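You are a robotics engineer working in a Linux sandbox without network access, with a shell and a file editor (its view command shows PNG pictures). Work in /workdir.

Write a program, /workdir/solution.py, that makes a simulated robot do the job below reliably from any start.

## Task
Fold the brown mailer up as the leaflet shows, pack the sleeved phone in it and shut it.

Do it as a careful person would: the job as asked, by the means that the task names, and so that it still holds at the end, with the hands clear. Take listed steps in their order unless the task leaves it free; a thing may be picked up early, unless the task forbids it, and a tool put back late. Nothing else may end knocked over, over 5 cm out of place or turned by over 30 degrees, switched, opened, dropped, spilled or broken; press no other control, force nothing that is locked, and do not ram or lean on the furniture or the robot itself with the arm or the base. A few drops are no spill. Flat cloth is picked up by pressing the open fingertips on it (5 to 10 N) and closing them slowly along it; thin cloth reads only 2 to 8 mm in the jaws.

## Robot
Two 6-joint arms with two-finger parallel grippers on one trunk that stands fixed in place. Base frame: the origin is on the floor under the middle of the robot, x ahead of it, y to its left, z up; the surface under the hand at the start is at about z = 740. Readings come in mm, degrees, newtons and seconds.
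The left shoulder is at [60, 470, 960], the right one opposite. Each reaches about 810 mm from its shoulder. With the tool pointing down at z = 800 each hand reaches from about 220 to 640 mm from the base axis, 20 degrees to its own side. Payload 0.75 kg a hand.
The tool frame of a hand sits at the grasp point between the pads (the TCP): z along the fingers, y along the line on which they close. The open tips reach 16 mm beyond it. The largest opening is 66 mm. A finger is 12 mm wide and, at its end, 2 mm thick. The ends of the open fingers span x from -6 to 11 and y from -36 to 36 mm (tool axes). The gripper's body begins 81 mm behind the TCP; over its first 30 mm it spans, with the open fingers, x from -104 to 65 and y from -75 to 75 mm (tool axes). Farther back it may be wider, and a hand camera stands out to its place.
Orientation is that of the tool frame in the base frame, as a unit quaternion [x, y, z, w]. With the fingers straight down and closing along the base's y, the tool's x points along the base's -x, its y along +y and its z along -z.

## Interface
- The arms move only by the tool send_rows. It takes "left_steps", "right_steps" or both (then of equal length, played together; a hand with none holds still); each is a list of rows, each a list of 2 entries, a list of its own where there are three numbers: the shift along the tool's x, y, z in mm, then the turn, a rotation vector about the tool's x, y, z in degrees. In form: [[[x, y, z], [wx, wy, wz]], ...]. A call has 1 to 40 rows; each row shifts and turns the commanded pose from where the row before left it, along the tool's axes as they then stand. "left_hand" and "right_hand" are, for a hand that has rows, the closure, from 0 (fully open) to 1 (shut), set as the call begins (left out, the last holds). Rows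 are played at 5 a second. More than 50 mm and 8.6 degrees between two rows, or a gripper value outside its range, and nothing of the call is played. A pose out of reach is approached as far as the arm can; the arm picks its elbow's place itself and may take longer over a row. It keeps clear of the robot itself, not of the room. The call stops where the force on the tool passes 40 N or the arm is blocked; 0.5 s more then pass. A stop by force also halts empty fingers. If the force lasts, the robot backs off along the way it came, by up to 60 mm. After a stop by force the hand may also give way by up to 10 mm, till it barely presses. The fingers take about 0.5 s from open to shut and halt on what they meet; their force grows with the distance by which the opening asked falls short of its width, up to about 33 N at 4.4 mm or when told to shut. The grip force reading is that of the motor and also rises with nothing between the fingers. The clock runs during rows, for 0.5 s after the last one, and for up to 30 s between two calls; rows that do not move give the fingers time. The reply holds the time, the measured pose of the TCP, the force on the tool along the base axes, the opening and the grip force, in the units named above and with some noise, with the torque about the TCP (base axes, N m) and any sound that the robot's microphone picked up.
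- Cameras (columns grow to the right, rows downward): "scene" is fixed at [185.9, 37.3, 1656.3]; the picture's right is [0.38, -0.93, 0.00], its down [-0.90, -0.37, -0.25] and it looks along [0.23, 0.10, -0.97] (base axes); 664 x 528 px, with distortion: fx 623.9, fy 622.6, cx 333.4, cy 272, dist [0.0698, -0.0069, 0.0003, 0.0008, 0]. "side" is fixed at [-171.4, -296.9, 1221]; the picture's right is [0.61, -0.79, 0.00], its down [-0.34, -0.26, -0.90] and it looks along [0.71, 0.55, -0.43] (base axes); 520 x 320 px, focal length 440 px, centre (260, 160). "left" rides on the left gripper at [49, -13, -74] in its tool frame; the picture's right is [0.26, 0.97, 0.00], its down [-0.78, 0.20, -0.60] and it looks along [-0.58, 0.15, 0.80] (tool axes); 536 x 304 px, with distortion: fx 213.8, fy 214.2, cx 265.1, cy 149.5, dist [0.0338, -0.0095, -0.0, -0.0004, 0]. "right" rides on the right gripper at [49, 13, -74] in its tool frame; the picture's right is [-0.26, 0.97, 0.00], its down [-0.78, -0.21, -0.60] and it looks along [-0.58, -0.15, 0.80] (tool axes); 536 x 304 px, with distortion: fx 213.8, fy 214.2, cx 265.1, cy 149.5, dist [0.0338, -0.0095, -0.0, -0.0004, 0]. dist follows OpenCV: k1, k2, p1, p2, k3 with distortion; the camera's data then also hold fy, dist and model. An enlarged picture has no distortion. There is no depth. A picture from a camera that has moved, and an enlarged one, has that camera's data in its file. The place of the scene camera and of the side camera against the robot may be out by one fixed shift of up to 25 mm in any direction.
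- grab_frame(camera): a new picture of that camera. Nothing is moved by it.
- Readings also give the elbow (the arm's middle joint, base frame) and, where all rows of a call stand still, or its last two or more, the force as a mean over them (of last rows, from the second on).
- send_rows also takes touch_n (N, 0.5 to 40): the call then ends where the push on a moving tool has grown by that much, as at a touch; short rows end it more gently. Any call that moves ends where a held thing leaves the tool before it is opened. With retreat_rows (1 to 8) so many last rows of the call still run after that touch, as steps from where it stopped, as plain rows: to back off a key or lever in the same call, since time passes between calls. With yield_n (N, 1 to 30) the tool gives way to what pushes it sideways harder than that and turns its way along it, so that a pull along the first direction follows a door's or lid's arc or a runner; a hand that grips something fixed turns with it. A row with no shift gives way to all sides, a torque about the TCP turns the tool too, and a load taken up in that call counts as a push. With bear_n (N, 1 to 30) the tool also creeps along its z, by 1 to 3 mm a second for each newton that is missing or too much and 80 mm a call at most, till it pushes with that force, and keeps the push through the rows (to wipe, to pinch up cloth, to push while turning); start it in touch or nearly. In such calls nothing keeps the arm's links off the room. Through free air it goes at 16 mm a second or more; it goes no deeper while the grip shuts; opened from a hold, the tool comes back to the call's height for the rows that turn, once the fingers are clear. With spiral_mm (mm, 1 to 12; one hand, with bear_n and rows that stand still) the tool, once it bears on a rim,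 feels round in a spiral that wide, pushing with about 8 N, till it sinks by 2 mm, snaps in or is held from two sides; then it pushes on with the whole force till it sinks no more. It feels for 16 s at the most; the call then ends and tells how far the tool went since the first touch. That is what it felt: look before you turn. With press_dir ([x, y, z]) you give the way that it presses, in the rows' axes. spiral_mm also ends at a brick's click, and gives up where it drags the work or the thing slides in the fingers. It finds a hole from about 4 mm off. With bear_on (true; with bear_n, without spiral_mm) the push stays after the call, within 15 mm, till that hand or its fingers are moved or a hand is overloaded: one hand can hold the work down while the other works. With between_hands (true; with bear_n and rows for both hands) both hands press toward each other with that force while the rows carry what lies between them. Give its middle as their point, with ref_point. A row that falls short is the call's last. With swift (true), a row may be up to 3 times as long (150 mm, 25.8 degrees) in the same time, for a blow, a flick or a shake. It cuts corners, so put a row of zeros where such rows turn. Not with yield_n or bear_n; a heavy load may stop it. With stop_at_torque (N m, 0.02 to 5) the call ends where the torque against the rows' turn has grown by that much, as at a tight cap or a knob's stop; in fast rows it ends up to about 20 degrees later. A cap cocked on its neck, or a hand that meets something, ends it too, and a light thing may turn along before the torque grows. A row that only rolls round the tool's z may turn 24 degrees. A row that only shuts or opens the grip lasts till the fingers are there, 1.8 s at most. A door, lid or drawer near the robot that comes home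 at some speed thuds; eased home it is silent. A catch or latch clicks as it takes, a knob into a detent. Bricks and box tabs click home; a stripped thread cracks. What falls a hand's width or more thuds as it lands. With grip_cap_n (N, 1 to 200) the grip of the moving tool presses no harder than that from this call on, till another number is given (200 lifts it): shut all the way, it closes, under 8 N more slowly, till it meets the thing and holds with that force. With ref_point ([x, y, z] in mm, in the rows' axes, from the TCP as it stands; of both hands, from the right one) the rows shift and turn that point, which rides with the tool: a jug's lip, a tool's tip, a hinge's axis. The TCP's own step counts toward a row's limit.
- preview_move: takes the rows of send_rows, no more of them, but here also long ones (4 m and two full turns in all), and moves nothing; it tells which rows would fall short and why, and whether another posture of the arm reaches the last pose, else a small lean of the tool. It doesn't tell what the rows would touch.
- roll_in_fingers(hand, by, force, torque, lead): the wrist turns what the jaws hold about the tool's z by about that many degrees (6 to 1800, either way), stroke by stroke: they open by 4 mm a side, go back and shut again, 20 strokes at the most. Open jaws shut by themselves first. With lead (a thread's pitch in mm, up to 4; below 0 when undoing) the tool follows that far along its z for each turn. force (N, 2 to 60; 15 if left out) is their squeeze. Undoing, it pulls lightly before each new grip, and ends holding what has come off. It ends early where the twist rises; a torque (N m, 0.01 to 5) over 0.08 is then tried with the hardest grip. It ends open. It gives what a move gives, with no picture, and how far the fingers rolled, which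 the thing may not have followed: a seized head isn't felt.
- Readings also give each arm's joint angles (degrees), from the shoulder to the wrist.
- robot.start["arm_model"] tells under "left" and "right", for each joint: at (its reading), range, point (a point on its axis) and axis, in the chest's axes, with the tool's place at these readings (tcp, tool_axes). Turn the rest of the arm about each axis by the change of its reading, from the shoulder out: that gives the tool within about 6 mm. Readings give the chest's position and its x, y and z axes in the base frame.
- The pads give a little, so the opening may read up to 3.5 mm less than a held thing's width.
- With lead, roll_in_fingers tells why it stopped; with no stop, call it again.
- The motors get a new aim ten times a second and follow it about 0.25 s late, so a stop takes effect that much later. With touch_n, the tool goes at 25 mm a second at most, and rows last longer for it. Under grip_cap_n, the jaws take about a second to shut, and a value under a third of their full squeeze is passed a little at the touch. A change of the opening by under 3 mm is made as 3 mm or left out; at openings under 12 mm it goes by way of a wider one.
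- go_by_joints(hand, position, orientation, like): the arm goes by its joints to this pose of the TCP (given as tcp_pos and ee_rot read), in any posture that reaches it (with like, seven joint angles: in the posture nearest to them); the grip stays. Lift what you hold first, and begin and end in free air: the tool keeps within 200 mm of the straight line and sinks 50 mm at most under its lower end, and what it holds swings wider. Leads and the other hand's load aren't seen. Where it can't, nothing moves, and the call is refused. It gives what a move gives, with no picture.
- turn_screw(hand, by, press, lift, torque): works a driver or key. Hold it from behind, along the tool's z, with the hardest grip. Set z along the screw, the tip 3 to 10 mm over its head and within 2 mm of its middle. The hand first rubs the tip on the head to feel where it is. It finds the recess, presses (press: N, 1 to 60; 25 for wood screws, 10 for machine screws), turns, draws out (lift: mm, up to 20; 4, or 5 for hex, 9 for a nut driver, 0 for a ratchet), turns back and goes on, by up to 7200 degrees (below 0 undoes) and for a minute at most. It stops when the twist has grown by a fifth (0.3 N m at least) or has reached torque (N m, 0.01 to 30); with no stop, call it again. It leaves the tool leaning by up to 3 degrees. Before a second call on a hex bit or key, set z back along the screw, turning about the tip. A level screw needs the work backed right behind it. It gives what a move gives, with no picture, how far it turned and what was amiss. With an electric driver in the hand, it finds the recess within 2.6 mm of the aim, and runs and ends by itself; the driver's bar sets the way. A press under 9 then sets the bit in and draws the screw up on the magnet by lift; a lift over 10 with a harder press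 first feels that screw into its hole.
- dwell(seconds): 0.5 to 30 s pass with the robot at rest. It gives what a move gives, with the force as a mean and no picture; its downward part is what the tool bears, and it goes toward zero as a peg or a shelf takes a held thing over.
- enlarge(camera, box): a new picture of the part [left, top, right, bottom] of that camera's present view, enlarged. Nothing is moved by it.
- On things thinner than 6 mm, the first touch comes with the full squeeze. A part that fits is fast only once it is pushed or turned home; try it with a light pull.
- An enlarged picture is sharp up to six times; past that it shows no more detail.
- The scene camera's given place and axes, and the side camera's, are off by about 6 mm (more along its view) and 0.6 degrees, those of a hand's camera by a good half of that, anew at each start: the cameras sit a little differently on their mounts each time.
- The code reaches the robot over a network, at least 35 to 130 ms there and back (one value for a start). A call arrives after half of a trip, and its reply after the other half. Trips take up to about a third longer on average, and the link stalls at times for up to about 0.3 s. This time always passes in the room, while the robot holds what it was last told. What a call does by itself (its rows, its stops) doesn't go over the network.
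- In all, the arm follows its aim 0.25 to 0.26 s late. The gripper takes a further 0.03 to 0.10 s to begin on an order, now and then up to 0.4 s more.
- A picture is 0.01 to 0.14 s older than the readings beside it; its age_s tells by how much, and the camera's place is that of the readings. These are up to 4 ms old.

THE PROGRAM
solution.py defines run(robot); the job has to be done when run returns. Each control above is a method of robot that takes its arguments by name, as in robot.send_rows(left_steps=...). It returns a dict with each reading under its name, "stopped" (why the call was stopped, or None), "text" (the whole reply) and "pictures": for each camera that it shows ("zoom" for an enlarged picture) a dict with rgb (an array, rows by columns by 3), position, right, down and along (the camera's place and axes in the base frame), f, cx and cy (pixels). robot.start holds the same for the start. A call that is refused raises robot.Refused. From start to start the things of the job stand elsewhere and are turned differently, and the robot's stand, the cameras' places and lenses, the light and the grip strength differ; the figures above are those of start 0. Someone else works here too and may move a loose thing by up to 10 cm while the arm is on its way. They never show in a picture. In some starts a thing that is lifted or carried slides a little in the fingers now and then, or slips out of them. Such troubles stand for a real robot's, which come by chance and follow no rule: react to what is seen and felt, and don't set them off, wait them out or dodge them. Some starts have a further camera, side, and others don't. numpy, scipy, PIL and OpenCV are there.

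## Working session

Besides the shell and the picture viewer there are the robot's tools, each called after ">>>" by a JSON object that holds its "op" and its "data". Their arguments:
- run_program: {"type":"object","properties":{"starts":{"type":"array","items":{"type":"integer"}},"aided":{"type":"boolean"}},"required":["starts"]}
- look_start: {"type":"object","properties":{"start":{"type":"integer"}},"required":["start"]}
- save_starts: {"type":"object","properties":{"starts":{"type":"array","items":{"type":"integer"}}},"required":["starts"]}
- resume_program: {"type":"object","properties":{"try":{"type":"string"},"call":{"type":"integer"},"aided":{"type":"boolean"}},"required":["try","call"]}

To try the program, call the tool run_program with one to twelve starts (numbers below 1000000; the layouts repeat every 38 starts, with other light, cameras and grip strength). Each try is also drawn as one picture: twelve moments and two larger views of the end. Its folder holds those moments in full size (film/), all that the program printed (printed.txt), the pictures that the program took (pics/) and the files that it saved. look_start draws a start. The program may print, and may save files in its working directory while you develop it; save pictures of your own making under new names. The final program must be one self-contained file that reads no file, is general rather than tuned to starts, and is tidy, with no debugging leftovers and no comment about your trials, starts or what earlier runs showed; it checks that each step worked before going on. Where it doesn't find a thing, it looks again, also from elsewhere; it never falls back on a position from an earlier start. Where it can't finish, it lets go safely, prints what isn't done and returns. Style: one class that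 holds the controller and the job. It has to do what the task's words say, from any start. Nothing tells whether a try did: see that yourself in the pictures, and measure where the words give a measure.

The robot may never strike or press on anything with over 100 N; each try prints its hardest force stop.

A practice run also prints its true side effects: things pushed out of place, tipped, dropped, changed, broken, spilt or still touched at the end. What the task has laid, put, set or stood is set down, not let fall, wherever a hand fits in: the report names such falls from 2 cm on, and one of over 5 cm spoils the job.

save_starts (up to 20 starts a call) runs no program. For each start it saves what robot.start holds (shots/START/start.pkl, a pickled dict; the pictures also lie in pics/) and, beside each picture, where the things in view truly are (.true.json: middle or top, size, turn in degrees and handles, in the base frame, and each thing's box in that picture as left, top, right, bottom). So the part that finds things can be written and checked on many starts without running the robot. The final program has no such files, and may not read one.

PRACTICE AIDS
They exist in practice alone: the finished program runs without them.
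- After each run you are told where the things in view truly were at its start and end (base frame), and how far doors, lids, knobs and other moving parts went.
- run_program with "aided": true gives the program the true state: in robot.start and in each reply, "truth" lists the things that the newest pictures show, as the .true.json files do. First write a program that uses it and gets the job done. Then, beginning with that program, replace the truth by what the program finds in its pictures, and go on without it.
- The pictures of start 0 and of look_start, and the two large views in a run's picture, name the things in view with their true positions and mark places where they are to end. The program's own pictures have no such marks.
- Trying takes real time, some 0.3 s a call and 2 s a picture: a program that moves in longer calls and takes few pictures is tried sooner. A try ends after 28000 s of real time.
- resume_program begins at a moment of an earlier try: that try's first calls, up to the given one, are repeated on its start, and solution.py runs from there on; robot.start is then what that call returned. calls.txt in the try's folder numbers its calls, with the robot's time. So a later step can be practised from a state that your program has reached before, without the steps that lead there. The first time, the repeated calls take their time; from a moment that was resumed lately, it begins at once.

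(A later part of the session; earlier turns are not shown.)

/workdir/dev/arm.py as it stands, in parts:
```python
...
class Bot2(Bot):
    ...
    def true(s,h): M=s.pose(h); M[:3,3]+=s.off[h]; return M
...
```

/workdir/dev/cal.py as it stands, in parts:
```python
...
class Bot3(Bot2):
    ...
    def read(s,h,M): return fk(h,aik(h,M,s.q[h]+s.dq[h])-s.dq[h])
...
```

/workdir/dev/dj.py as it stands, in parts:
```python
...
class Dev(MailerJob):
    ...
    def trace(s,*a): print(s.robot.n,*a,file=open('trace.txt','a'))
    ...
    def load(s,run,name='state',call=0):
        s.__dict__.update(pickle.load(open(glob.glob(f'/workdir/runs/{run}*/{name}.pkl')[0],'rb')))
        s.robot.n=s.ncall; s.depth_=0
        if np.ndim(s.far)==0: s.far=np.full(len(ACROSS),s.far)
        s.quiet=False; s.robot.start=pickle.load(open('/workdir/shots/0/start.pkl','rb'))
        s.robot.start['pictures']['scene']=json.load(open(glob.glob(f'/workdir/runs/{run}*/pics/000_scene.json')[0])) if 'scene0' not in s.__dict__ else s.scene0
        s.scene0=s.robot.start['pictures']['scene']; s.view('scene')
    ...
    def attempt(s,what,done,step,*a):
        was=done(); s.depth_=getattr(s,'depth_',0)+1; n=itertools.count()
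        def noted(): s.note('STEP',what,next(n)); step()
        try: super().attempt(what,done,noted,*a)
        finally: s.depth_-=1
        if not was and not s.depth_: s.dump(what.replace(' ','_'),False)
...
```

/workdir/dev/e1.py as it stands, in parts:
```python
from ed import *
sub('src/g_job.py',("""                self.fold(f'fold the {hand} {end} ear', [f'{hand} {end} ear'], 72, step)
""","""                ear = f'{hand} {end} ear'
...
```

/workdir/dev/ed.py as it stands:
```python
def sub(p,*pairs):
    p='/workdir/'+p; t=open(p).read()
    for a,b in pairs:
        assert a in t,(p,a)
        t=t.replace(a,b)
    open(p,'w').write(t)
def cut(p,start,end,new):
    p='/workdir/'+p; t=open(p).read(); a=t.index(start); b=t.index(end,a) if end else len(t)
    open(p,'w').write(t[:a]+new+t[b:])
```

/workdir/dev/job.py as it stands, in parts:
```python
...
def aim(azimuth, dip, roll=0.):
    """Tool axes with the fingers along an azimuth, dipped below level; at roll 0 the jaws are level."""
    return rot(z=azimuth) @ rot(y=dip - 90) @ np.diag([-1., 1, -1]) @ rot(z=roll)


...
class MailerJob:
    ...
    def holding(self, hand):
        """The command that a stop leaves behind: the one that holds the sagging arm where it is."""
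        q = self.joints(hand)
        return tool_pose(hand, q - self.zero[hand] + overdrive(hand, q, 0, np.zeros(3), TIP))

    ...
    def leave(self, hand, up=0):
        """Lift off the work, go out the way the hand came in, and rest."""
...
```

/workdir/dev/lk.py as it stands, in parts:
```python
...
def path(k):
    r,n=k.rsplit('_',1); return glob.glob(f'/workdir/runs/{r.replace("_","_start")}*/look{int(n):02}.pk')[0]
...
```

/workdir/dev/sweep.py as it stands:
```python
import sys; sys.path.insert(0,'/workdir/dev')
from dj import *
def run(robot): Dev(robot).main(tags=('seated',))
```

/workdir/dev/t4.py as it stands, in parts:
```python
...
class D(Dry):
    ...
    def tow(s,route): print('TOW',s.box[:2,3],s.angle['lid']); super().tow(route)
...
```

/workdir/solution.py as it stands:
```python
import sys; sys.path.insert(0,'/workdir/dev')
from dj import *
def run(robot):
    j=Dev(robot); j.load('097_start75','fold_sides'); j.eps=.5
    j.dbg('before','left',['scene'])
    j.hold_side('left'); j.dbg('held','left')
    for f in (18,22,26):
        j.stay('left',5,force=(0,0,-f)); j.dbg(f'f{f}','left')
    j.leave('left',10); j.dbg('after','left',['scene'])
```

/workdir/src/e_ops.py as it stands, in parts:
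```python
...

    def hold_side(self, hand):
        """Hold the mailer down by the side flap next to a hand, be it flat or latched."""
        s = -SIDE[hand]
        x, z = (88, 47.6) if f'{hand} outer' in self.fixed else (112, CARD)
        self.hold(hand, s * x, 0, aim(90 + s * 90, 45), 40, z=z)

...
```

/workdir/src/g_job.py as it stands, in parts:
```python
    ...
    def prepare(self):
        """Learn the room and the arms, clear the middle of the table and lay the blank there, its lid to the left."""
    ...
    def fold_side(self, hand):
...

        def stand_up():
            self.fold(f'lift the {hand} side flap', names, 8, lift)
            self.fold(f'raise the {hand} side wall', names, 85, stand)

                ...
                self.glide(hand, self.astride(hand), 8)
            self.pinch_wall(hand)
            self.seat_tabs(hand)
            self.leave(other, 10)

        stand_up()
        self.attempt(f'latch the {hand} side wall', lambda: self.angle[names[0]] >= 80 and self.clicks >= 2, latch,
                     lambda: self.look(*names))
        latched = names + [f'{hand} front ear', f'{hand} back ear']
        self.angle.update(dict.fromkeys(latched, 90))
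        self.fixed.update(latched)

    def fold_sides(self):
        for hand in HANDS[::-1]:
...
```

```bash
cd /workdir/dev; python3 - <<'E'
from ed import *
sub('src/e_ops.py',("    def hold_side(self, hand):","    def hold_side(self, hand, force=14):"),("aim(90 + s * 90, 45), 40, z=z)","aim(90 + s * 90, 45), 40, force, z=z)"))
sub('src/g_job.py',("""        stand_up()
        self.attempt(f'latch""","""        def press_home():
            self.hold_side(hand, 20)
            self.leave(hand, 10)
            pressed.append(hand)

        stand_up()
        self.attempt(f'latch"""),("""        latched = names + [f'{hand} front ear', f'{hand} back ear']
""","""        latched, pressed = names + [f'{hand} front ear', f'{hand} back ear'], []
"""),("""        self.fixed.update(latched)
""","""        self.fixed.update(latched)
        self.attempt(f'press the {hand} side wall home', lambda: pressed, press_home, self.look)
"""))
E
python3 - <<'E'
from dj import *
import os,re
S=pickle.load(open('/tmp/scenes.pk','rb'))
for d in sorted(glob.glob('/workdir/runs/0[89]*_*')):
    if not os.path.exists(d+'/prepare.pkl') or not os.path.exists(d+'/out.txt'): continue
    st=pickle.load(open(d+'/prepare.pkl','rb')); n=int(d.split('start')[1])%38
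    T={}
    for f in glob.glob(f'/workdir/shots/{n}/pics/*.true.json'):
        for t in json.load(open(f))['things']: T[t['name']]=t
    print(d[-11:],(st['surveys'][0][0][:2,3]-S[n][2][:2,3]).round(),(st['tray_place'][:2,3]-T['sleeved phone']['centre'][:2]).round(),re.findall(r'still \d+',open(d+'/out.txt').read()),re.findall(r'DUMP slide_the_tray_aside (\d+)',open(d+'/trace.txt').read()))
E
```

```text
083_start43 [-1.  6.] [-3.  3.] [] []
083_start44 [ 17. -12.] [2. 2.] [] []
083_start45 [-7. 13.] [4. 8.] [] []
086_start47 [ 11. -23.] [-1. -3.] [] ['81']
086_start48 [  4. -15.] [-1.  4.] [] ['75']
086_start49 [ -7. -19.] [2. 3.] [] ['73']
086_start50 [11. 13.] [-2.  0.] [] ['75']
092_start51 [-23. -15.] [-4.  0.] [] ['74']
092_start52 [-34. -24.] [0. 2.] [] ['75']
092_start53 [-20. -13.] [0. 1.] [] ['73']
092_start54 [-3.  9.] [-4.  0.] [] ['76']
094_start55 [-1.  9.] [3. 3.] [] ['77']
094_start56 [ -3. -16.] [-1. -1.] [] ['73']
094_start57 [ 6. 11.] [-10.   2.] [] ['75']
094_start58 [-23.  -2.] [-6.  0.] [] ['77']
094_start59 [-10.  24.] [ 3. -7.] [] ['76']
094_start60 [27. -8.] [-5.  0.] [] ['73']
097_start67 [38. 10.] [-1.  1.] [] ['70']
097_start68 [ -1. -17.] [-2.  1.] [] ['81']
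097_start69 [-7. -3.] [ 0. -3.] [] ['73']
097_start70 [-15. -18.] [-1. -3.] [] ['76']
097_start71 [-19.  -3.] [-8.  1.] [] ['74']
097_start72 [ 28. -21.] [-4. -2.] [] ['73']
097_start73 [ 23. -11.] [8. 4.] [] ['73']
097_start74 [ 4. 18.] [0. 3.] [] ['79']
097_start75 [ -4. -16.] [-6.  2.] [] ['78']
```

```bash
cd /workdir/dev
python3 t4.py 20 [33,19,13] x | grep -v " t [0-9]*$"; cp sweep.py ../solution.py
```

```text
(no output)
```

>>> {"op": "run_program", "data": {"starts": [109,95,76,77,78,79], "aided": true}}

```text
start 109: the program ran to its end; ended at 605 s after 361 calls; force stops 0; side effects: rb tray was pushed out of place; picture: runs/104_start109/film.png
truly, at the start (base frame, mm): brown mailer middle [281.0, 197.0, 741.0], turned -108.0 degrees; sleeved phone middle [332.0, -110.0, 756.0], turned 85.0 degrees; brown mailer inside top [285.0, 196.0, 743.0], turned -108.0 degrees; brown mailer right lid wing middle [397.0, 56.0, 741.0], turned to 0.0 degrees (shut 90.0, open 0.0); brown mailer right back ear middle [317.0, 66.0, 741.0], turned to 0.0 degrees (shut 90.0, open 0.0); blue parts tray middle [332.0, -110.0, 745.0], turned 85.0 degrees; brown mailer right inner wall middle [229.0, 38.0, 741.0], turned to 0.0 degrees (shut 90.0, open 0.0); brown mailer right wall top middle [237.0, 62.0, 741.0], turned to 0.0 degrees (shut 90.0, open 0.0); brown mailer left inner wall middle [334.0, 356.0, 741.0], turned to 0.0 degrees (shut 90.0, open 0.0); brown mailer right outer wall middle [245.0, 87.0, 741.0], turned to 0.0 degrees (shut 90.0, open 0.0); brown mailer left wall top middle [326.0, 332.0, 741.0], turned to 0.0 degrees (shut 90.0, open 0.0); brown mailer left outer wall middle [318.0, 307.0, 741.0], turned to 0.0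 degrees (shut 90.0, open 0.0); brown mailer left front ear middle [245.0, 328.0, 741.0], turned to -0.0 degrees (shut 90.0, open 0.0); brown mailer lid middle [425.0, 150.0, 741.0], turned to -0.0 degrees (shut 90.0, open 0.0); brown mailer back wall middle [354.0, 173.0, 741.0], turned to -0.0 degrees (shut 90.0, open 0.0); brown mailer left back ear middle [388.0, 281.0, 741.0], turned to 0.0 degrees (shut 90.0, open 0.0)
truly, at the end (base frame, mm): brown mailer middle [325.0, 140.0, 742.0], turned 0.0 degrees; sleeved phone middle [367.0, -297.0, 756.0], turned 85.0 degrees; brown mailer inside top [325.0, 144.0, 743.0], turned 0.0 degrees; brown mailer left lid wing middle [229.0, 294.0, 742.0], turned to 0.2 degrees (shut 90.0, open 0.0); brown mailer lid middle [327.0, 292.0, 742.0], turned to 0.0 degrees (shut 90.0, open 0.0); brown mailer left back ear middle [213.0, 216.0, 742.0], turned to 0.1 degrees (shut 90.0, open 0.0); brown mailer tuck flap middle [327.0, 363.0, 742.0], turned to 0.4 degrees (shut 90.0, open 0.0); brown mailer back wall middle [326.0, 217.0, 742.0], turned to 0.0 degrees (shut 90.0, open 0.0); blue parts tray middle [367.0, -296.0, 745.0], turned 85.0 degrees; brown mailer left outer wall middle [209.0, 141.0, 742.0], turned to 0.4 degrees (shut 90.0, open 0.0); brown mailer left wall top middle [184.0, 141.0, 742.0], turned to 0.4 degrees (shut 90.0, open 0.0); brown mailer right lid wing middle [424.0, 293.0, 742.0], turned to 0.4 degrees (shut 90.0, open 0.0); brown mailer left inner wall middle [158.0, 142.0, 742.0], turned to -0.0 degrees (shut 90.0, open 0.0); brown mailer right back ear middle [439.0, 215.0, 742.0], turned to 0.1 degrees (shut 90.0, open 0.0); brown mailer left front ear middle [212.0, 66.0, 742.0], turned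 to 0.1 degrees (shut 90.0, open 0.0); brown mailer front wall middle [325.0, 64.0, 742.0], turned to 0.4 degrees (shut 90.0, open 0.0)
truly, parts that move: brown mailer right lid wing turns from 90 (shut) to 0 (open) degrees: 0 at the start, 0 to 0.4 on the way, 0.4 at the end; brown mailer right back ear turns from 90 (shut) to 0 (open) degrees: 0 at the start, 0 to 0.1 on the way, 0.1 at the end; brown mailer right inner wall turns from 90 (shut) to 0 (open) degrees: 0 at the start, 0 to 0.1 on the way, 0 at the end; brown mailer right wall top turns from 90 (shut) to 0 (open) degrees: 0 at the start, -0.1 to 0.4 on the way, 0 at the end; brown mailer left inner wall turns from 90 (shut) to 0 (open) degrees: 0 at the start, 0 to 0 on the way, -0 at the end; brown mailer right outer wall turns from 90 (shut) to 0 (open) degrees: 0 at the start, -0.1 to 0.3 on the way, 0.2 at the end; brown mailer left wall top turns from 90 (shut) to 0 (open) degrees: 0 at the start, 0 to 0.6 on the way, 0.4 at the end; brown mailer left outer wall turns from 90 (shut) to 0 (open) degrees: 0 at the start, -0.1 to 0.9 on the way, 0.4 at the end
['STEP lay the blank ready 1', 'STEP lay the blank ready 2', 'STEP lay the blank ready 3', 'STEP lift the front wall 1', 'STEP lift the front wall 2', 'STEP lift the front wall 3', 'STEP lift the front wall 4', 'STEP lift the front wall 5', 'NOT DONE could not lift the front wall'] 346

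start 95: the program ran to its end; ended at 2028 s after 1058 calls; force stops 0; side effects: none; picture: runs/104_start95/film.png
truly, at the start (base frame, mm): brown mailer middle [296.0, 211.0, 741.0], turned -69.0 degrees; sleeved phone middle [333.0, -118.0, 756.0], turned -58.0 degrees; brown mailer inside top [300.0, 213.0, 743.0], turned -69.0 degrees; blue parts tray middle [333.0, -118.0, 745.0], turned -58.0 degrees; brown mailer right inner wall middle [355.0, 55.0, 741.0], turned to 0.0 degrees (shut 90.0, open 0.0); brown mailer right wall top middle [347.0, 79.0, 741.0], turned to 0.0 degrees (shut 90.0, open 0.0); brown mailer right outer wall middle [337.0, 103.0, 741.0], turned to 0.0 degrees (shut 90.0, open 0.0); brown mailer right front ear middle [266.0, 79.0, 741.0], turned to -0.0 degrees (shut 90.0, open 0.0); brown mailer left lid wing middle [406.0, 357.0, 741.0], turned to 0.0 degrees (shut 90.0, open 0.0); brown mailer left back ear middle [327.0, 344.0, 741.0], turned to 0.0 degrees (shut 90.0, open 0.0); brown mailer right back ear middle [407.0, 132.0, 741.0], turned to 0.0 degrees (shut 90.0, open 0.0); brown mailer left inner wall middle [237.0, 368.0, 741.0], turned to 0.0 degrees (shut 90.0, open 0.0); brown mailer left wall top middle [246.0, 344.0, 741.0], turned to 0.0 degrees (shut 90.0, open 0.0); brown mailer left outer wall middle [256.0, 320.0, 741.0], turned to 0.0 degrees (shut 90.0, open 0.0); brown mailer lid middle [438.0, 265.0, 741.0], turned to -0.0 degrees (shut 90.0, open 0.0); brown mailer tuck flap middle [505.0, 290.0, 741.0], turned to -0.0 degrees (shut 90.0, open 0.0)
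truly, at the end (base frame, mm): brown mailer middle [371.0, 146.0, 741.0], turned -86.0 degrees; sleeved phone middle [378.0, 145.0, 755.0], turned 3.0 degrees; brown mailer inside top [375.0, 147.0, 743.0], turned -86.0 degrees; brown mailer left wall top middle [365.0, 236.0, 786.0], turned to 93.3 degrees (shut 90.0, open 0.0); brown mailer left front ear middle [334.0, 234.0, 763.0], turned to 89.4 degrees (shut 90.0, open 0.0); brown mailer left outer wall middle [365.0, 240.0, 764.0], turned to 89.4 degrees (shut 90.0, open 0.0); brown mailer left lid wing middle [365.0, 228.0, 768.0], turned to 90.5 degrees (shut 90.0, open 0.0); brown mailer left inner wall middle [365.0, 233.0, 764.0], turned to 85.8 degrees (shut 90.0, open 0.0); brown mailer left back ear middle [395.0, 238.0, 762.0], turned to 89.5 degrees (shut 90.0, open 0.0); brown mailer front wall middle [316.0, 143.0, 764.0], turned to 89.3 degrees (shut 90.0, open 0.0); brown mailer tuck flap middle [319.0, 143.0, 763.0], turned to 88.0 degrees (shut 90.0, open 0.0); brown mailer lid middle [371.0, 146.0, 784.0], turned to 91.4 degrees (shut 90.0, open 0.0); blue parts tray middle [332.0, -118.0, 745.0], turned -57.0 degrees; brown mailer back wall middle [424.0, 150.0, 764.0], turned to 91.1 degrees (shut 90.0, open 0.0); brown mailer right wall top middle [376.0, 56.0, 786.0], turned to 94.6 degrees (shut 90.0, open 0.0); brown mailer right lid wing middle [375.0, 66.0, 768.0], turned to 95.8 degrees (shut 90.0, open 0.0)
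truly, parts that move: brown mailer right inner wall turns from 90 (shut) to 0 (open) degrees: 0 at the start, 0 to 109.5 on the way, 84.4 at the end; brown mailer right wall top turns from 90 (shut) to 0 (open) degrees: 0 at the start, -0.4 to 98 on the way, 94.6 at the end; brown mailer right outer wall turns from 90 (shut) to 0 (open) degrees: 0 at the start, -0.3 to 90.6 on the way, 89.4 at the end; brown mailer right front ear turns from 90 (shut) to 0 (open) degrees: -0 at the start, -21.8 to 149.6 on the way, 89.4 at the end; brown mailer left lid wing turns from 90 (shut) to 0 (open) degrees: 0 at the start, 0 to 160.2 on the way, 90.5 at the end; brown mailer left back ear turns from 90 (shut) to 0 (open) degrees: 0 at the start, -27.8 to 146.4 on the way, 89.5 at the end; brown mailer right back ear turns from 90 (shut) to 0 (open) degrees: 0 at the start, -27.8 to 146.9 on the way, 89.5 at the end; brown mailer left inner wall turns from 90 (shut) to 0 (open) degrees: 0 at the start, 0 to 109.7 on the way, 85.8 at the end
['STEP lay the blank ready 1', 'STEP lift the left side flap 1'] 1272

start 76: the program ran to its end; ended at 2053 s after 1064 calls; force stops 0; side effects: none; picture: runs/104_start76/film.png
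truly, at the start (base frame, mm): brown mailer middle [398.0, 208.0, 741.0], turned -38.0 degrees; sleeved phone middle [410.0, -91.0, 756.0], turned 116.0 degrees; brown mailer inside top [401.0, 211.0, 743.0], turned -38.0 degrees; brown mailer front wall middle [351.0, 148.0, 741.0], turned to 0.0 degrees (shut 90.0, open 0.0); blue parts tray middle [410.0, -91.0, 745.0], turned 116.0 degrees; brown mailer left lid wing middle [417.0, 389.0, 741.0], turned to 0.0 degrees (shut 90.0, open 0.0); brown mailer right front ear middle [440.0, 78.0, 741.0], turned to -0.0 degrees (shut 90.0, open 0.0); brown mailer lid middle [492.0, 326.0, 741.0], turned to -0.0 degrees (shut 90.0, open 0.0); brown mailer left back ear middle [356.0, 337.0, 741.0], turned to 0.0 degrees (shut 90.0, open 0.0); brown mailer back wall middle [446.0, 268.0, 741.0], turned to -0.0 degrees (shut 90.0, open 0.0); brown mailer tuck flap middle [537.0, 382.0, 741.0], turned to -0.0 degrees (shut 90.0, open 0.0); brown mailer left front ear middle [263.0, 219.0, 741.0], turned to -0.0 degrees (shut 90.0, open 0.0); brown mailer left outer wall middle [307.0, 280.0, 741.0], turned to 0.0 degrees (shut 90.0, open 0.0); brown mailer left wall top middle [287.0, 296.0, 741.0], turned to 0.0 degrees (shut 90.0, open 0.0); brown mailer left inner wall middle [267.0, 312.0, 741.0], turned to 0.0 degrees (shut 90.0, open 0.0); brown mailer right lid wing middle [570.0, 267.0, 741.0], turned to 0.0 degrees (shut 90.0, open 0.0)
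truly, at the end (base frame, mm): brown mailer middle [364.0, 170.0, 741.0], turned -88.0 degrees; sleeved phone middle [373.0, 171.0, 755.0], turned -180.0 degrees; brown mailer inside top [368.0, 170.0, 743.0], turned -88.0 degrees; brown mailer left wall top middle [360.0, 260.0, 786.0], turned to 93.3 degrees (shut 90.0, open 0.0); brown mailer left lid wing middle [360.0, 252.0, 768.0], turned to 91.0 degrees (shut 90.0, open 0.0); brown mailer left outer wall middle [360.0, 263.0, 764.0], turned to 89.4 degrees (shut 90.0, open 0.0); brown mailer left inner wall middle [361.0, 256.0, 764.0], turned to 85.8 degrees (shut 90.0, open 0.0); brown mailer front wall middle [310.0, 168.0, 764.0], turned to 89.3 degrees (shut 90.0, open 0.0); brown mailer tuck flap middle [313.0, 168.0, 763.0], turned to 87.9 degrees (shut 90.0, open 0.0); brown mailer left back ear middle [391.0, 261.0, 762.0], turned to 89.5 degrees (shut 90.0, open 0.0); brown mailer lid middle [365.0, 170.0, 784.0], turned to 91.5 degrees (shut 90.0, open 0.0); brown mailer back wall middle [418.0, 172.0, 764.0], turned to 91.0 degrees (shut 90.0, open 0.0); brown mailer right wall top middle [368.0, 80.0, 786.0], turned to 94.1 degrees (shut 90.0, open 0.0); brown mailer right front ear middle [336.0, 79.0, 763.0], turned to 89.4 degrees (shut 90.0, open 0.0); brown mailer right lid wing middle [367.0, 89.0, 768.0], turned to 92.9 degrees (shut 90.0, open 0.0); brown mailer right inner wall middle [367.0, 84.0, 764.0], turned to 84.9 degrees (shut 90.0, open 0.0)
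truly, parts that move: brown mailer front wall turns from 90 (shut) to 0 (open) degrees: 0 at the start, -0.3 to 147.7 on the way, 89.3 at the end; brown mailer left lid wing turns from 90 (shut) to 0 (open) degrees: 0 at the start, 0 to 161.5 on the way, 91 at the end; brown mailer right front ear turns from 90 (shut) to 0 (open) degrees: -0 at the start, -33.1 to 145.2 on the way, 89.4 at the end; brown mailer lid turns from 90 (shut) to 0 (open) degrees: -0 at the start, -4.3 to 91.5 on the way, 91.5 at the end; brown mailer left back ear turns from 90 (shut) to 0 (open) degrees: 0 at the start, -23.1 to 145 on the way, 89.5 at the end; brown mailer back wall turns from 90 (shut) to 0 (open) degrees: -0 at the start, -0.1 to 146.1 on the way, 91 at the end; brown mailer tuck flap turns from 90 (shut) to 0 (open) degrees: -0 at the start, -0.1 to 118.1 on the way, 87.9 at the end; brown mailer left front ear turns from 90 (shut) to 0 (open) degrees: -0 at the start, -33.1 to 152.3 on the way, 89.4 at the end
['STEP lay the blank ready 1'] 1326

start 77: the program ran to its end; ended at 1686 s after 847 calls; force stops 0; side effects: rb tray was pushed out of place; picture: runs/104_start77/film.png
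truly, at the start (base frame, mm): brown mailer middle [375.0, 265.0, 741.0], turned 7.0 degrees; sleeved phone middle [420.0, 38.0, 756.0], turned -155.0 degrees; brown mailer inside top [375.0, 269.0, 743.0], turned 7.0 degrees; blue parts tray middle [420.0, 38.0, 745.0], turned -155.0 degrees; brown mailer left front ear middle [273.0, 177.0, 741.0], turned to -0.0 degrees (shut 90.0, open 0.0); brown mailer tuck flap middle [348.0, 486.0, 741.0], turned to -0.0 degrees (shut 90.0, open 0.0); brown mailer lid middle [357.0, 416.0, 741.0], turned to -0.0 degrees (shut 90.0, open 0.0); brown mailer left lid wing middle [259.0, 405.0, 741.0], turned to 0.0 degrees (shut 90.0, open 0.0); brown mailer front wall middle [385.0, 190.0, 741.0], turned to 0.0 degrees (shut 90.0, open 0.0); brown mailer back wall middle [366.0, 342.0, 741.0], turned to -0.0 degrees (shut 90.0, open 0.0); brown mailer right lid wing middle [453.0, 430.0, 741.0], turned to 0.0 degrees (shut 90.0, open 0.0); brown mailer left back ear middle [254.0, 326.0, 741.0], turned to 0.0 degrees (shut 90.0, open 0.0); brown mailer left outer wall middle [260.0, 251.0, 741.0], turned to 0.0 degrees (shut 90.0, open 0.0); brown mailer left wall top middle [235.0, 248.0, 741.0], turned to 0.0 degrees (shut 90.0, open 0.0); brown mailer left inner wall middle [210.0, 245.0, 741.0], turned to 0.0 degrees (shut 90.0, open 0.0); brown mailer right back ear middle [478.0, 354.0, 741.0], turned to 0.0 degrees (shut 90.0, open 0.0)
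truly, at the end (base frame, mm): brown mailer middle [348.0, -8.0, 742.0], turned -89.0 degrees; sleeved phone middle [390.0, -338.0, 756.0], turned -153.0 degrees; brown mailer inside top [352.0, -8.0, 743.0], turned -89.0 degrees; blue parts tray middle [393.0, -336.0, 745.0], turned -155.0 degrees; brown mailer right lid wing middle [404.0, -105.0, 841.0], turned to 0.1 degrees (shut 90.0, open 0.0); brown mailer left lid wing middle [402.0, 91.0, 841.0], turned to 0.1 degrees (shut 90.0, open 0.0); brown mailer right wall top middle [349.0, -98.0, 786.0], turned to 93.7 degrees (shut 90.0, open 0.0); brown mailer left wall top middle [347.0, 83.0, 786.0], turned to 95.0 degrees (shut 90.0, open 0.0); brown mailer right front ear middle [318.0, -98.0, 763.0], turned to 89.4 degrees (shut 90.0, open 0.0); brown mailer left front ear middle [316.0, 82.0, 763.0], turned to 89.5 degrees (shut 90.0, open 0.0); brown mailer right outer wall middle [349.0, -101.0, 764.0], turned to 89.4 degrees (shut 90.0, open 0.0); brown mailer left outer wall middle [347.0, 86.0, 764.0], turned to 89.4 degrees (shut 90.0, open 0.0); brown mailer right inner wall middle [349.0, -94.0, 764.0], turned to 85.4 degrees (shut 90.0, open 0.0); brown mailer left inner wall middle [347.0, 79.0, 764.0], turned to 85.2 degrees (shut 90.0, open 0.0); brown mailer right back ear middle [380.0, -97.0, 763.0], turned to 89.4 degrees (shut 90.0, open 0.0); brown mailer left back ear middle [378.0, 83.0, 763.0], turned to 89.4 degrees (shut 90.0, open 0.0)
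truly, parts that move: brown mailer left front ear turns from 90 (shut) to 0 (open) degrees: -0 at the start, -48.2 to 154.8 on the way, 89.5 at the end; brown mailer tuck flap turns from 90 (shut) to 0 (open) degrees: -0 at the start, -0 to 33.9 on the way, 16.5 at the end; brown mailer lid turns from 90 (shut) to 0 (open) degrees: -0 at the start, -0.1 to 13.8 on the way, 0.2 at the end; brown mailer left lid wing turns from 90 (shut) to 0 (open) degrees: 0 at the start, 0 to 0.3 on the way, 0.1 at the end; brown mailer front wall turns from 90 (shut) to 0 (open) degrees: 0 at the start, 0 to 151.3 on the way, 89.5 at the end; brown mailer back wall turns from 90 (shut) to 0 (open) degrees: -0 at the start, -0.1 to 148.2 on the way, 89.5 at the end; brown mailer right lid wing turns from 90 (shut) to 0 (open) degrees: 0 at the start, 0 to 0.3 on the way, 0.1 at the end; brown mailer left back ear turns from 90 (shut) to 0 (open) degrees: 0 at the start, -28.1 to 146.2 on the way, 89.4 at the end
['STEP lay the blank ready 1', 'STEP lift the right side flap 1', 'NOT DONE the phone was not found'] 1031

start 78: the program ran to its end; ended at 1970 s after 1010 calls; force stops 0; side effects: none; picture: runs/104_start78/film.png
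truly, at the start (base frame, mm): brown mailer middle [365.0, 69.0, 741.0], turned -28.0 degrees; sleeved phone middle [345.0, -152.0, 756.0], turned -124.0 degrees; brown mailer inside top [367.0, 72.0, 743.0], turned -28.0 degrees; brown mailer left lid wing middle [351.0, 250.0, 741.0], turned to 0.0 degrees (shut 90.0, open 0.0); brown mailer left back ear middle [301.0, 188.0, 741.0], turned to 0.0 degrees (shut 90.0, open 0.0); brown mailer lid middle [436.0, 203.0, 741.0], turned to -0.0 degrees (shut 90.0, open 0.0); brown mailer back wall middle [401.0, 137.0, 741.0], turned to -0.0 degrees (shut 90.0, open 0.0); brown mailer tuck flap middle [470.0, 266.0, 741.0], turned to -0.0 degrees (shut 90.0, open 0.0); brown mailer left outer wall middle [263.0, 123.0, 741.0], turned to 0.0 degrees (shut 90.0, open 0.0); brown mailer left wall top middle [240.0, 135.0, 741.0], turned to 0.0 degrees (shut 90.0, open 0.0); brown mailer left inner wall middle [218.0, 147.0, 741.0], turned to 0.0 degrees (shut 90.0, open 0.0); blue parts tray middle [345.0, -152.0, 745.0], turned -124.0 degrees; brown mailer right lid wing middle [524.0, 159.0, 741.0], turned to 0.0 degrees (shut 90.0, open 0.0); brown mailer right back ear middle [501.0, 82.0, 741.0], turned to 0.0 degrees (shut 90.0, open 0.0); brown mailer right front ear middle [430.0, -51.0, 741.0], turned to -0.0 degrees (shut 90.0, open 0.0); brown mailer front wall middle [330.0, 1.0, 741.0], turned to 0.0 degrees (shut 90.0, open 0.0)
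truly, at the end (base frame, mm): brown mailer middle [367.0, 113.0, 741.0], turned -88.0 degrees; sleeved phone middle [376.0, 109.0, 755.0], turned 179.0 degrees; brown mailer inside top [371.0, 113.0, 743.0], turned -88.0 degrees; brown mailer left wall top middle [364.0, 203.0, 786.0], turned to 93.4 degrees (shut 90.0, open 0.0); brown mailer left front ear middle [333.0, 202.0, 763.0], turned to 89.4 degrees (shut 90.0, open 0.0); brown mailer left outer wall middle [364.0, 206.0, 764.0], turned to 89.4 degrees (shut 90.0, open 0.0); brown mailer left lid wing middle [363.0, 195.0, 768.0], turned to 88.6 degrees (shut 90.0, open 0.0); brown mailer left inner wall middle [364.0, 199.0, 764.0], turned to 85.7 degrees (shut 90.0, open 0.0); brown mailer left back ear middle [394.0, 204.0, 762.0], turned to 89.5 degrees (shut 90.0, open 0.0); brown mailer front wall middle [313.0, 111.0, 764.0], turned to 89.3 degrees (shut 90.0, open 0.0); brown mailer tuck flap middle [316.0, 111.0, 763.0], turned to 87.9 degrees (shut 90.0, open 0.0); blue parts tray middle [346.0, -151.0, 745.0], turned -125.0 degrees; brown mailer lid middle [368.0, 113.0, 784.0], turned to 91.5 degrees (shut 90.0, open 0.0); brown mailer back wall middle [420.0, 115.0, 764.0], turned to 91.0 degrees (shut 90.0, open 0.0); brown mailer right wall top middle [370.0, 22.0, 786.0], turned to 94.3 degrees (shut 90.0, open 0.0); brown mailer right lid wing middle [369.0, 33.0, 768.0], turned to 97.1 degrees (shut 90.0, open 0.0)
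truly, parts that move: brown mailer left lid wing turns from 90 (shut) to 0 (open) degrees: 0 at the start, 0 to 159.3 on the way, 88.6 at the end; brown mailer left back ear turns from 90 (shut) to 0 (open) degrees: 0 at the start, -27.8 to 145.4 on the way, 89.5 at the end; brown mailer lid turns from 90 (shut) to 0 (open) degrees: -0 at the start, -4.8 to 91.5 on the way, 91.5 at the end; brown mailer back wall turns from 90 (shut) to 0 (open) degrees: -0 at the start, -0.1 to 147.9 on the way, 91 at the end; brown mailer tuck flap turns from 90 (shut) to 0 (open) degrees: -0 at the start, -0.1 to 113.3 on the way, 87.9 at the end; brown mailer left outer wall turns from 90 (shut) to 0 (open) degrees: 0 at the start, -0.4 to 90.6 on the way, 89.4 at the end; brown mailer left wall top turns from 90 (shut) to 0 (open) degrees: 0 at the start, -0.8 to 99.1 on the way, 93.4 at the end; brown mailer left inner wall turns from 90 (shut) to 0 (open) degrees: 0 at the start, 0 to 110.3 on the way, 85.7 at the end
[] 1275

start 79: the program ran to its end; ended at 2264 s after 1166 calls; force stops 1, the hardest at 40 N; side effects: none; picture: runs/104_start79/film.png
truly, at the start (base frame, mm): brown mailer middle [461.0, 198.0, 741.0], turned -8.0 degrees; sleeved phone middle [462.0, -77.0, 756.0], turned 25.0 degrees; brown mailer inside top [462.0, 202.0, 743.0], turned -8.0 degrees; blue parts tray middle [462.0, -77.0, 745.0], turned 25.0 degrees; brown mailer left front ear middle [339.0, 140.0, 741.0], turned to -0.0 degrees (shut 90.0, open 0.0); brown mailer front wall middle [450.0, 123.0, 741.0], turned to 0.0 degrees (shut 90.0, open 0.0); brown mailer left outer wall middle [346.0, 215.0, 741.0], turned to 0.0 degrees (shut 90.0, open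 0.0); brown mailer left wall top middle [321.0, 218.0, 741.0], turned to 0.0 degrees (shut 90.0, open 0.0); brown mailer left back ear middle [359.0, 289.0, 741.0], turned to 0.0 degrees (shut 90.0, open 0.0); brown mailer left inner wall middle [295.0, 222.0, 741.0], turned to 0.0 degrees (shut 90.0, open 0.0); brown mailer right front ear middle [563.0, 108.0, 741.0], turned to -0.0 degrees (shut 90.0, open 0.0); brown mailer back wall middle [472.0, 274.0, 741.0], turned to -0.0 degrees (shut 90.0, open 0.0); brown mailer left lid wing middle [385.0, 364.0, 741.0], turned to 0.0 degrees (shut 90.0, open 0.0); brown mailer lid middle [482.0, 348.0, 741.0], turned to -0.0 degrees (shut 90.0, open 0.0); brown mailer right outer wall middle [576.0, 182.0, 741.0], turned to 0.0 degrees (shut 90.0, open 0.0); brown mailer tuck flap middle [492.0, 419.0, 741.0], turned to -0.0 degrees (shut 90.0, open 0.0)
truly, at the end (base frame, mm): brown mailer middle [369.0, 193.0, 741.0], turned -90.0 degrees; sleeved phone middle [381.0, 186.0, 755.0], turned 1.0 degrees; brown mailer inside top [373.0, 193.0, 743.0], turned -90.0 degrees; brown mailer left wall top middle [369.0, 283.0, 786.0], turned to 93.5 degrees (shut 90.0, open 0.0); brown mailer left lid wing middle [368.0, 274.0, 768.0], turned to 91.8 degrees (shut 90.0, open 0.0); brown mailer left outer wall middle [369.0, 287.0, 764.0], turned to 89.4 degrees (shut 90.0, open 0.0); brown mailer left inner wall middle [369.0, 279.0, 764.0], turned to 85.6 degrees (shut 90.0, open 0.0); brown mailer front wall middle [315.0, 193.0, 764.0], turned to 89.3 degrees (shut 90.0, open 0.0); brown mailer tuck flap middle [318.0, 193.0, 763.0], turned to 87.9 degrees (shut 90.0, open 0.0); brown mailer lid middle [370.0, 193.0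, 784.0], turned to 91.5 degrees (shut 90.0, open 0.0); brown mailer back wall middle [423.0, 193.0, 764.0], turned to 91.0 degrees (shut 90.0, open 0.0); brown mailer right wall top middle [370.0, 103.0, 786.0], turned to 94.5 degrees (shut 90.0, open 0.0); brown mailer right front ear middle [338.0, 103.0, 763.0], turned to 89.4 degrees (shut 90.0, open 0.0); brown mailer right lid wing middle [369.0, 111.0, 768.0], turned to 91.1 degrees (shut 90.0, open 0.0); brown mailer right inner wall middle [370.0, 107.0, 764.0], turned to 84.6 degrees (shut 90.0, open 0.0); brown mailer right outer wall middle [370.0, 99.0, 764.0], turned to 89.4 degrees (shut 90.0, open 0.0)
truly, parts that move: brown mailer left front ear turns from 90 (shut) to 0 (open) degrees: -0 at the start, -39.3 to 150.9 on the way, 89.5 at the end; brown mailer front wall turns from 90 (shut) to 0 (open) degrees: 0 at the start, -0.4 to 149.1 on the way, 89.3 at the end; brown mailer left outer wall turns from 90 (shut) to 0 (open) degrees: 0 at the start, -0.3 to 90.6 on the way, 89.4 at the end; brown mailer left wall top turns from 90 (shut) to 0 (open) degrees: 0 at the start, -0.5 to 99 on the way, 93.5 at the end; brown mailer left back ear turns from 90 (shut) to 0 (open) degrees: 0 at the start, -27.9 to 149.8 on the way, 89.5 at the end; brown mailer left inner wall turns from 90 (shut) to 0 (open) degrees: 0 at the start, 0 to 106 on the way, 85.6 at the end; brown mailer right front ear turns from 90 (shut) to 0 (open) degrees: -0 at the start, -39.3 to 142.6 on the way, 89.4 at the end; brown mailer back wall turns from 90 (shut) to 0 (open) degrees: -0 at the start, -0 to 148.2 on the way, 91 at the end
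['STEP lay the blank ready 1', 'STEP lay the blank ready 2', 'STEP lay the blank ready 3', 'STEP lift the front wall 1', 'STEP bend the tuck flap 1', 'STEP bend the tuck flap 2'] 1437
```

```bash
cd /workdir; ls; wc -l src/*.py
```

```text
dev
leaf.png
m0.png
m1.png
m2.png
montage.py
ortho.png
pics
runs
shots
solution.py
src
src_ctx12
start0
v.png
v2.png
view
  263 src/a_base.py
  291 src/b_vision.py
  203 src/c_motion.py
  177 src/d_look.py
  404 src/e_ops.py
  151 src/f_lid.py
  250 src/g_job.py
    4 src/z_tail.py
 1743 total
```

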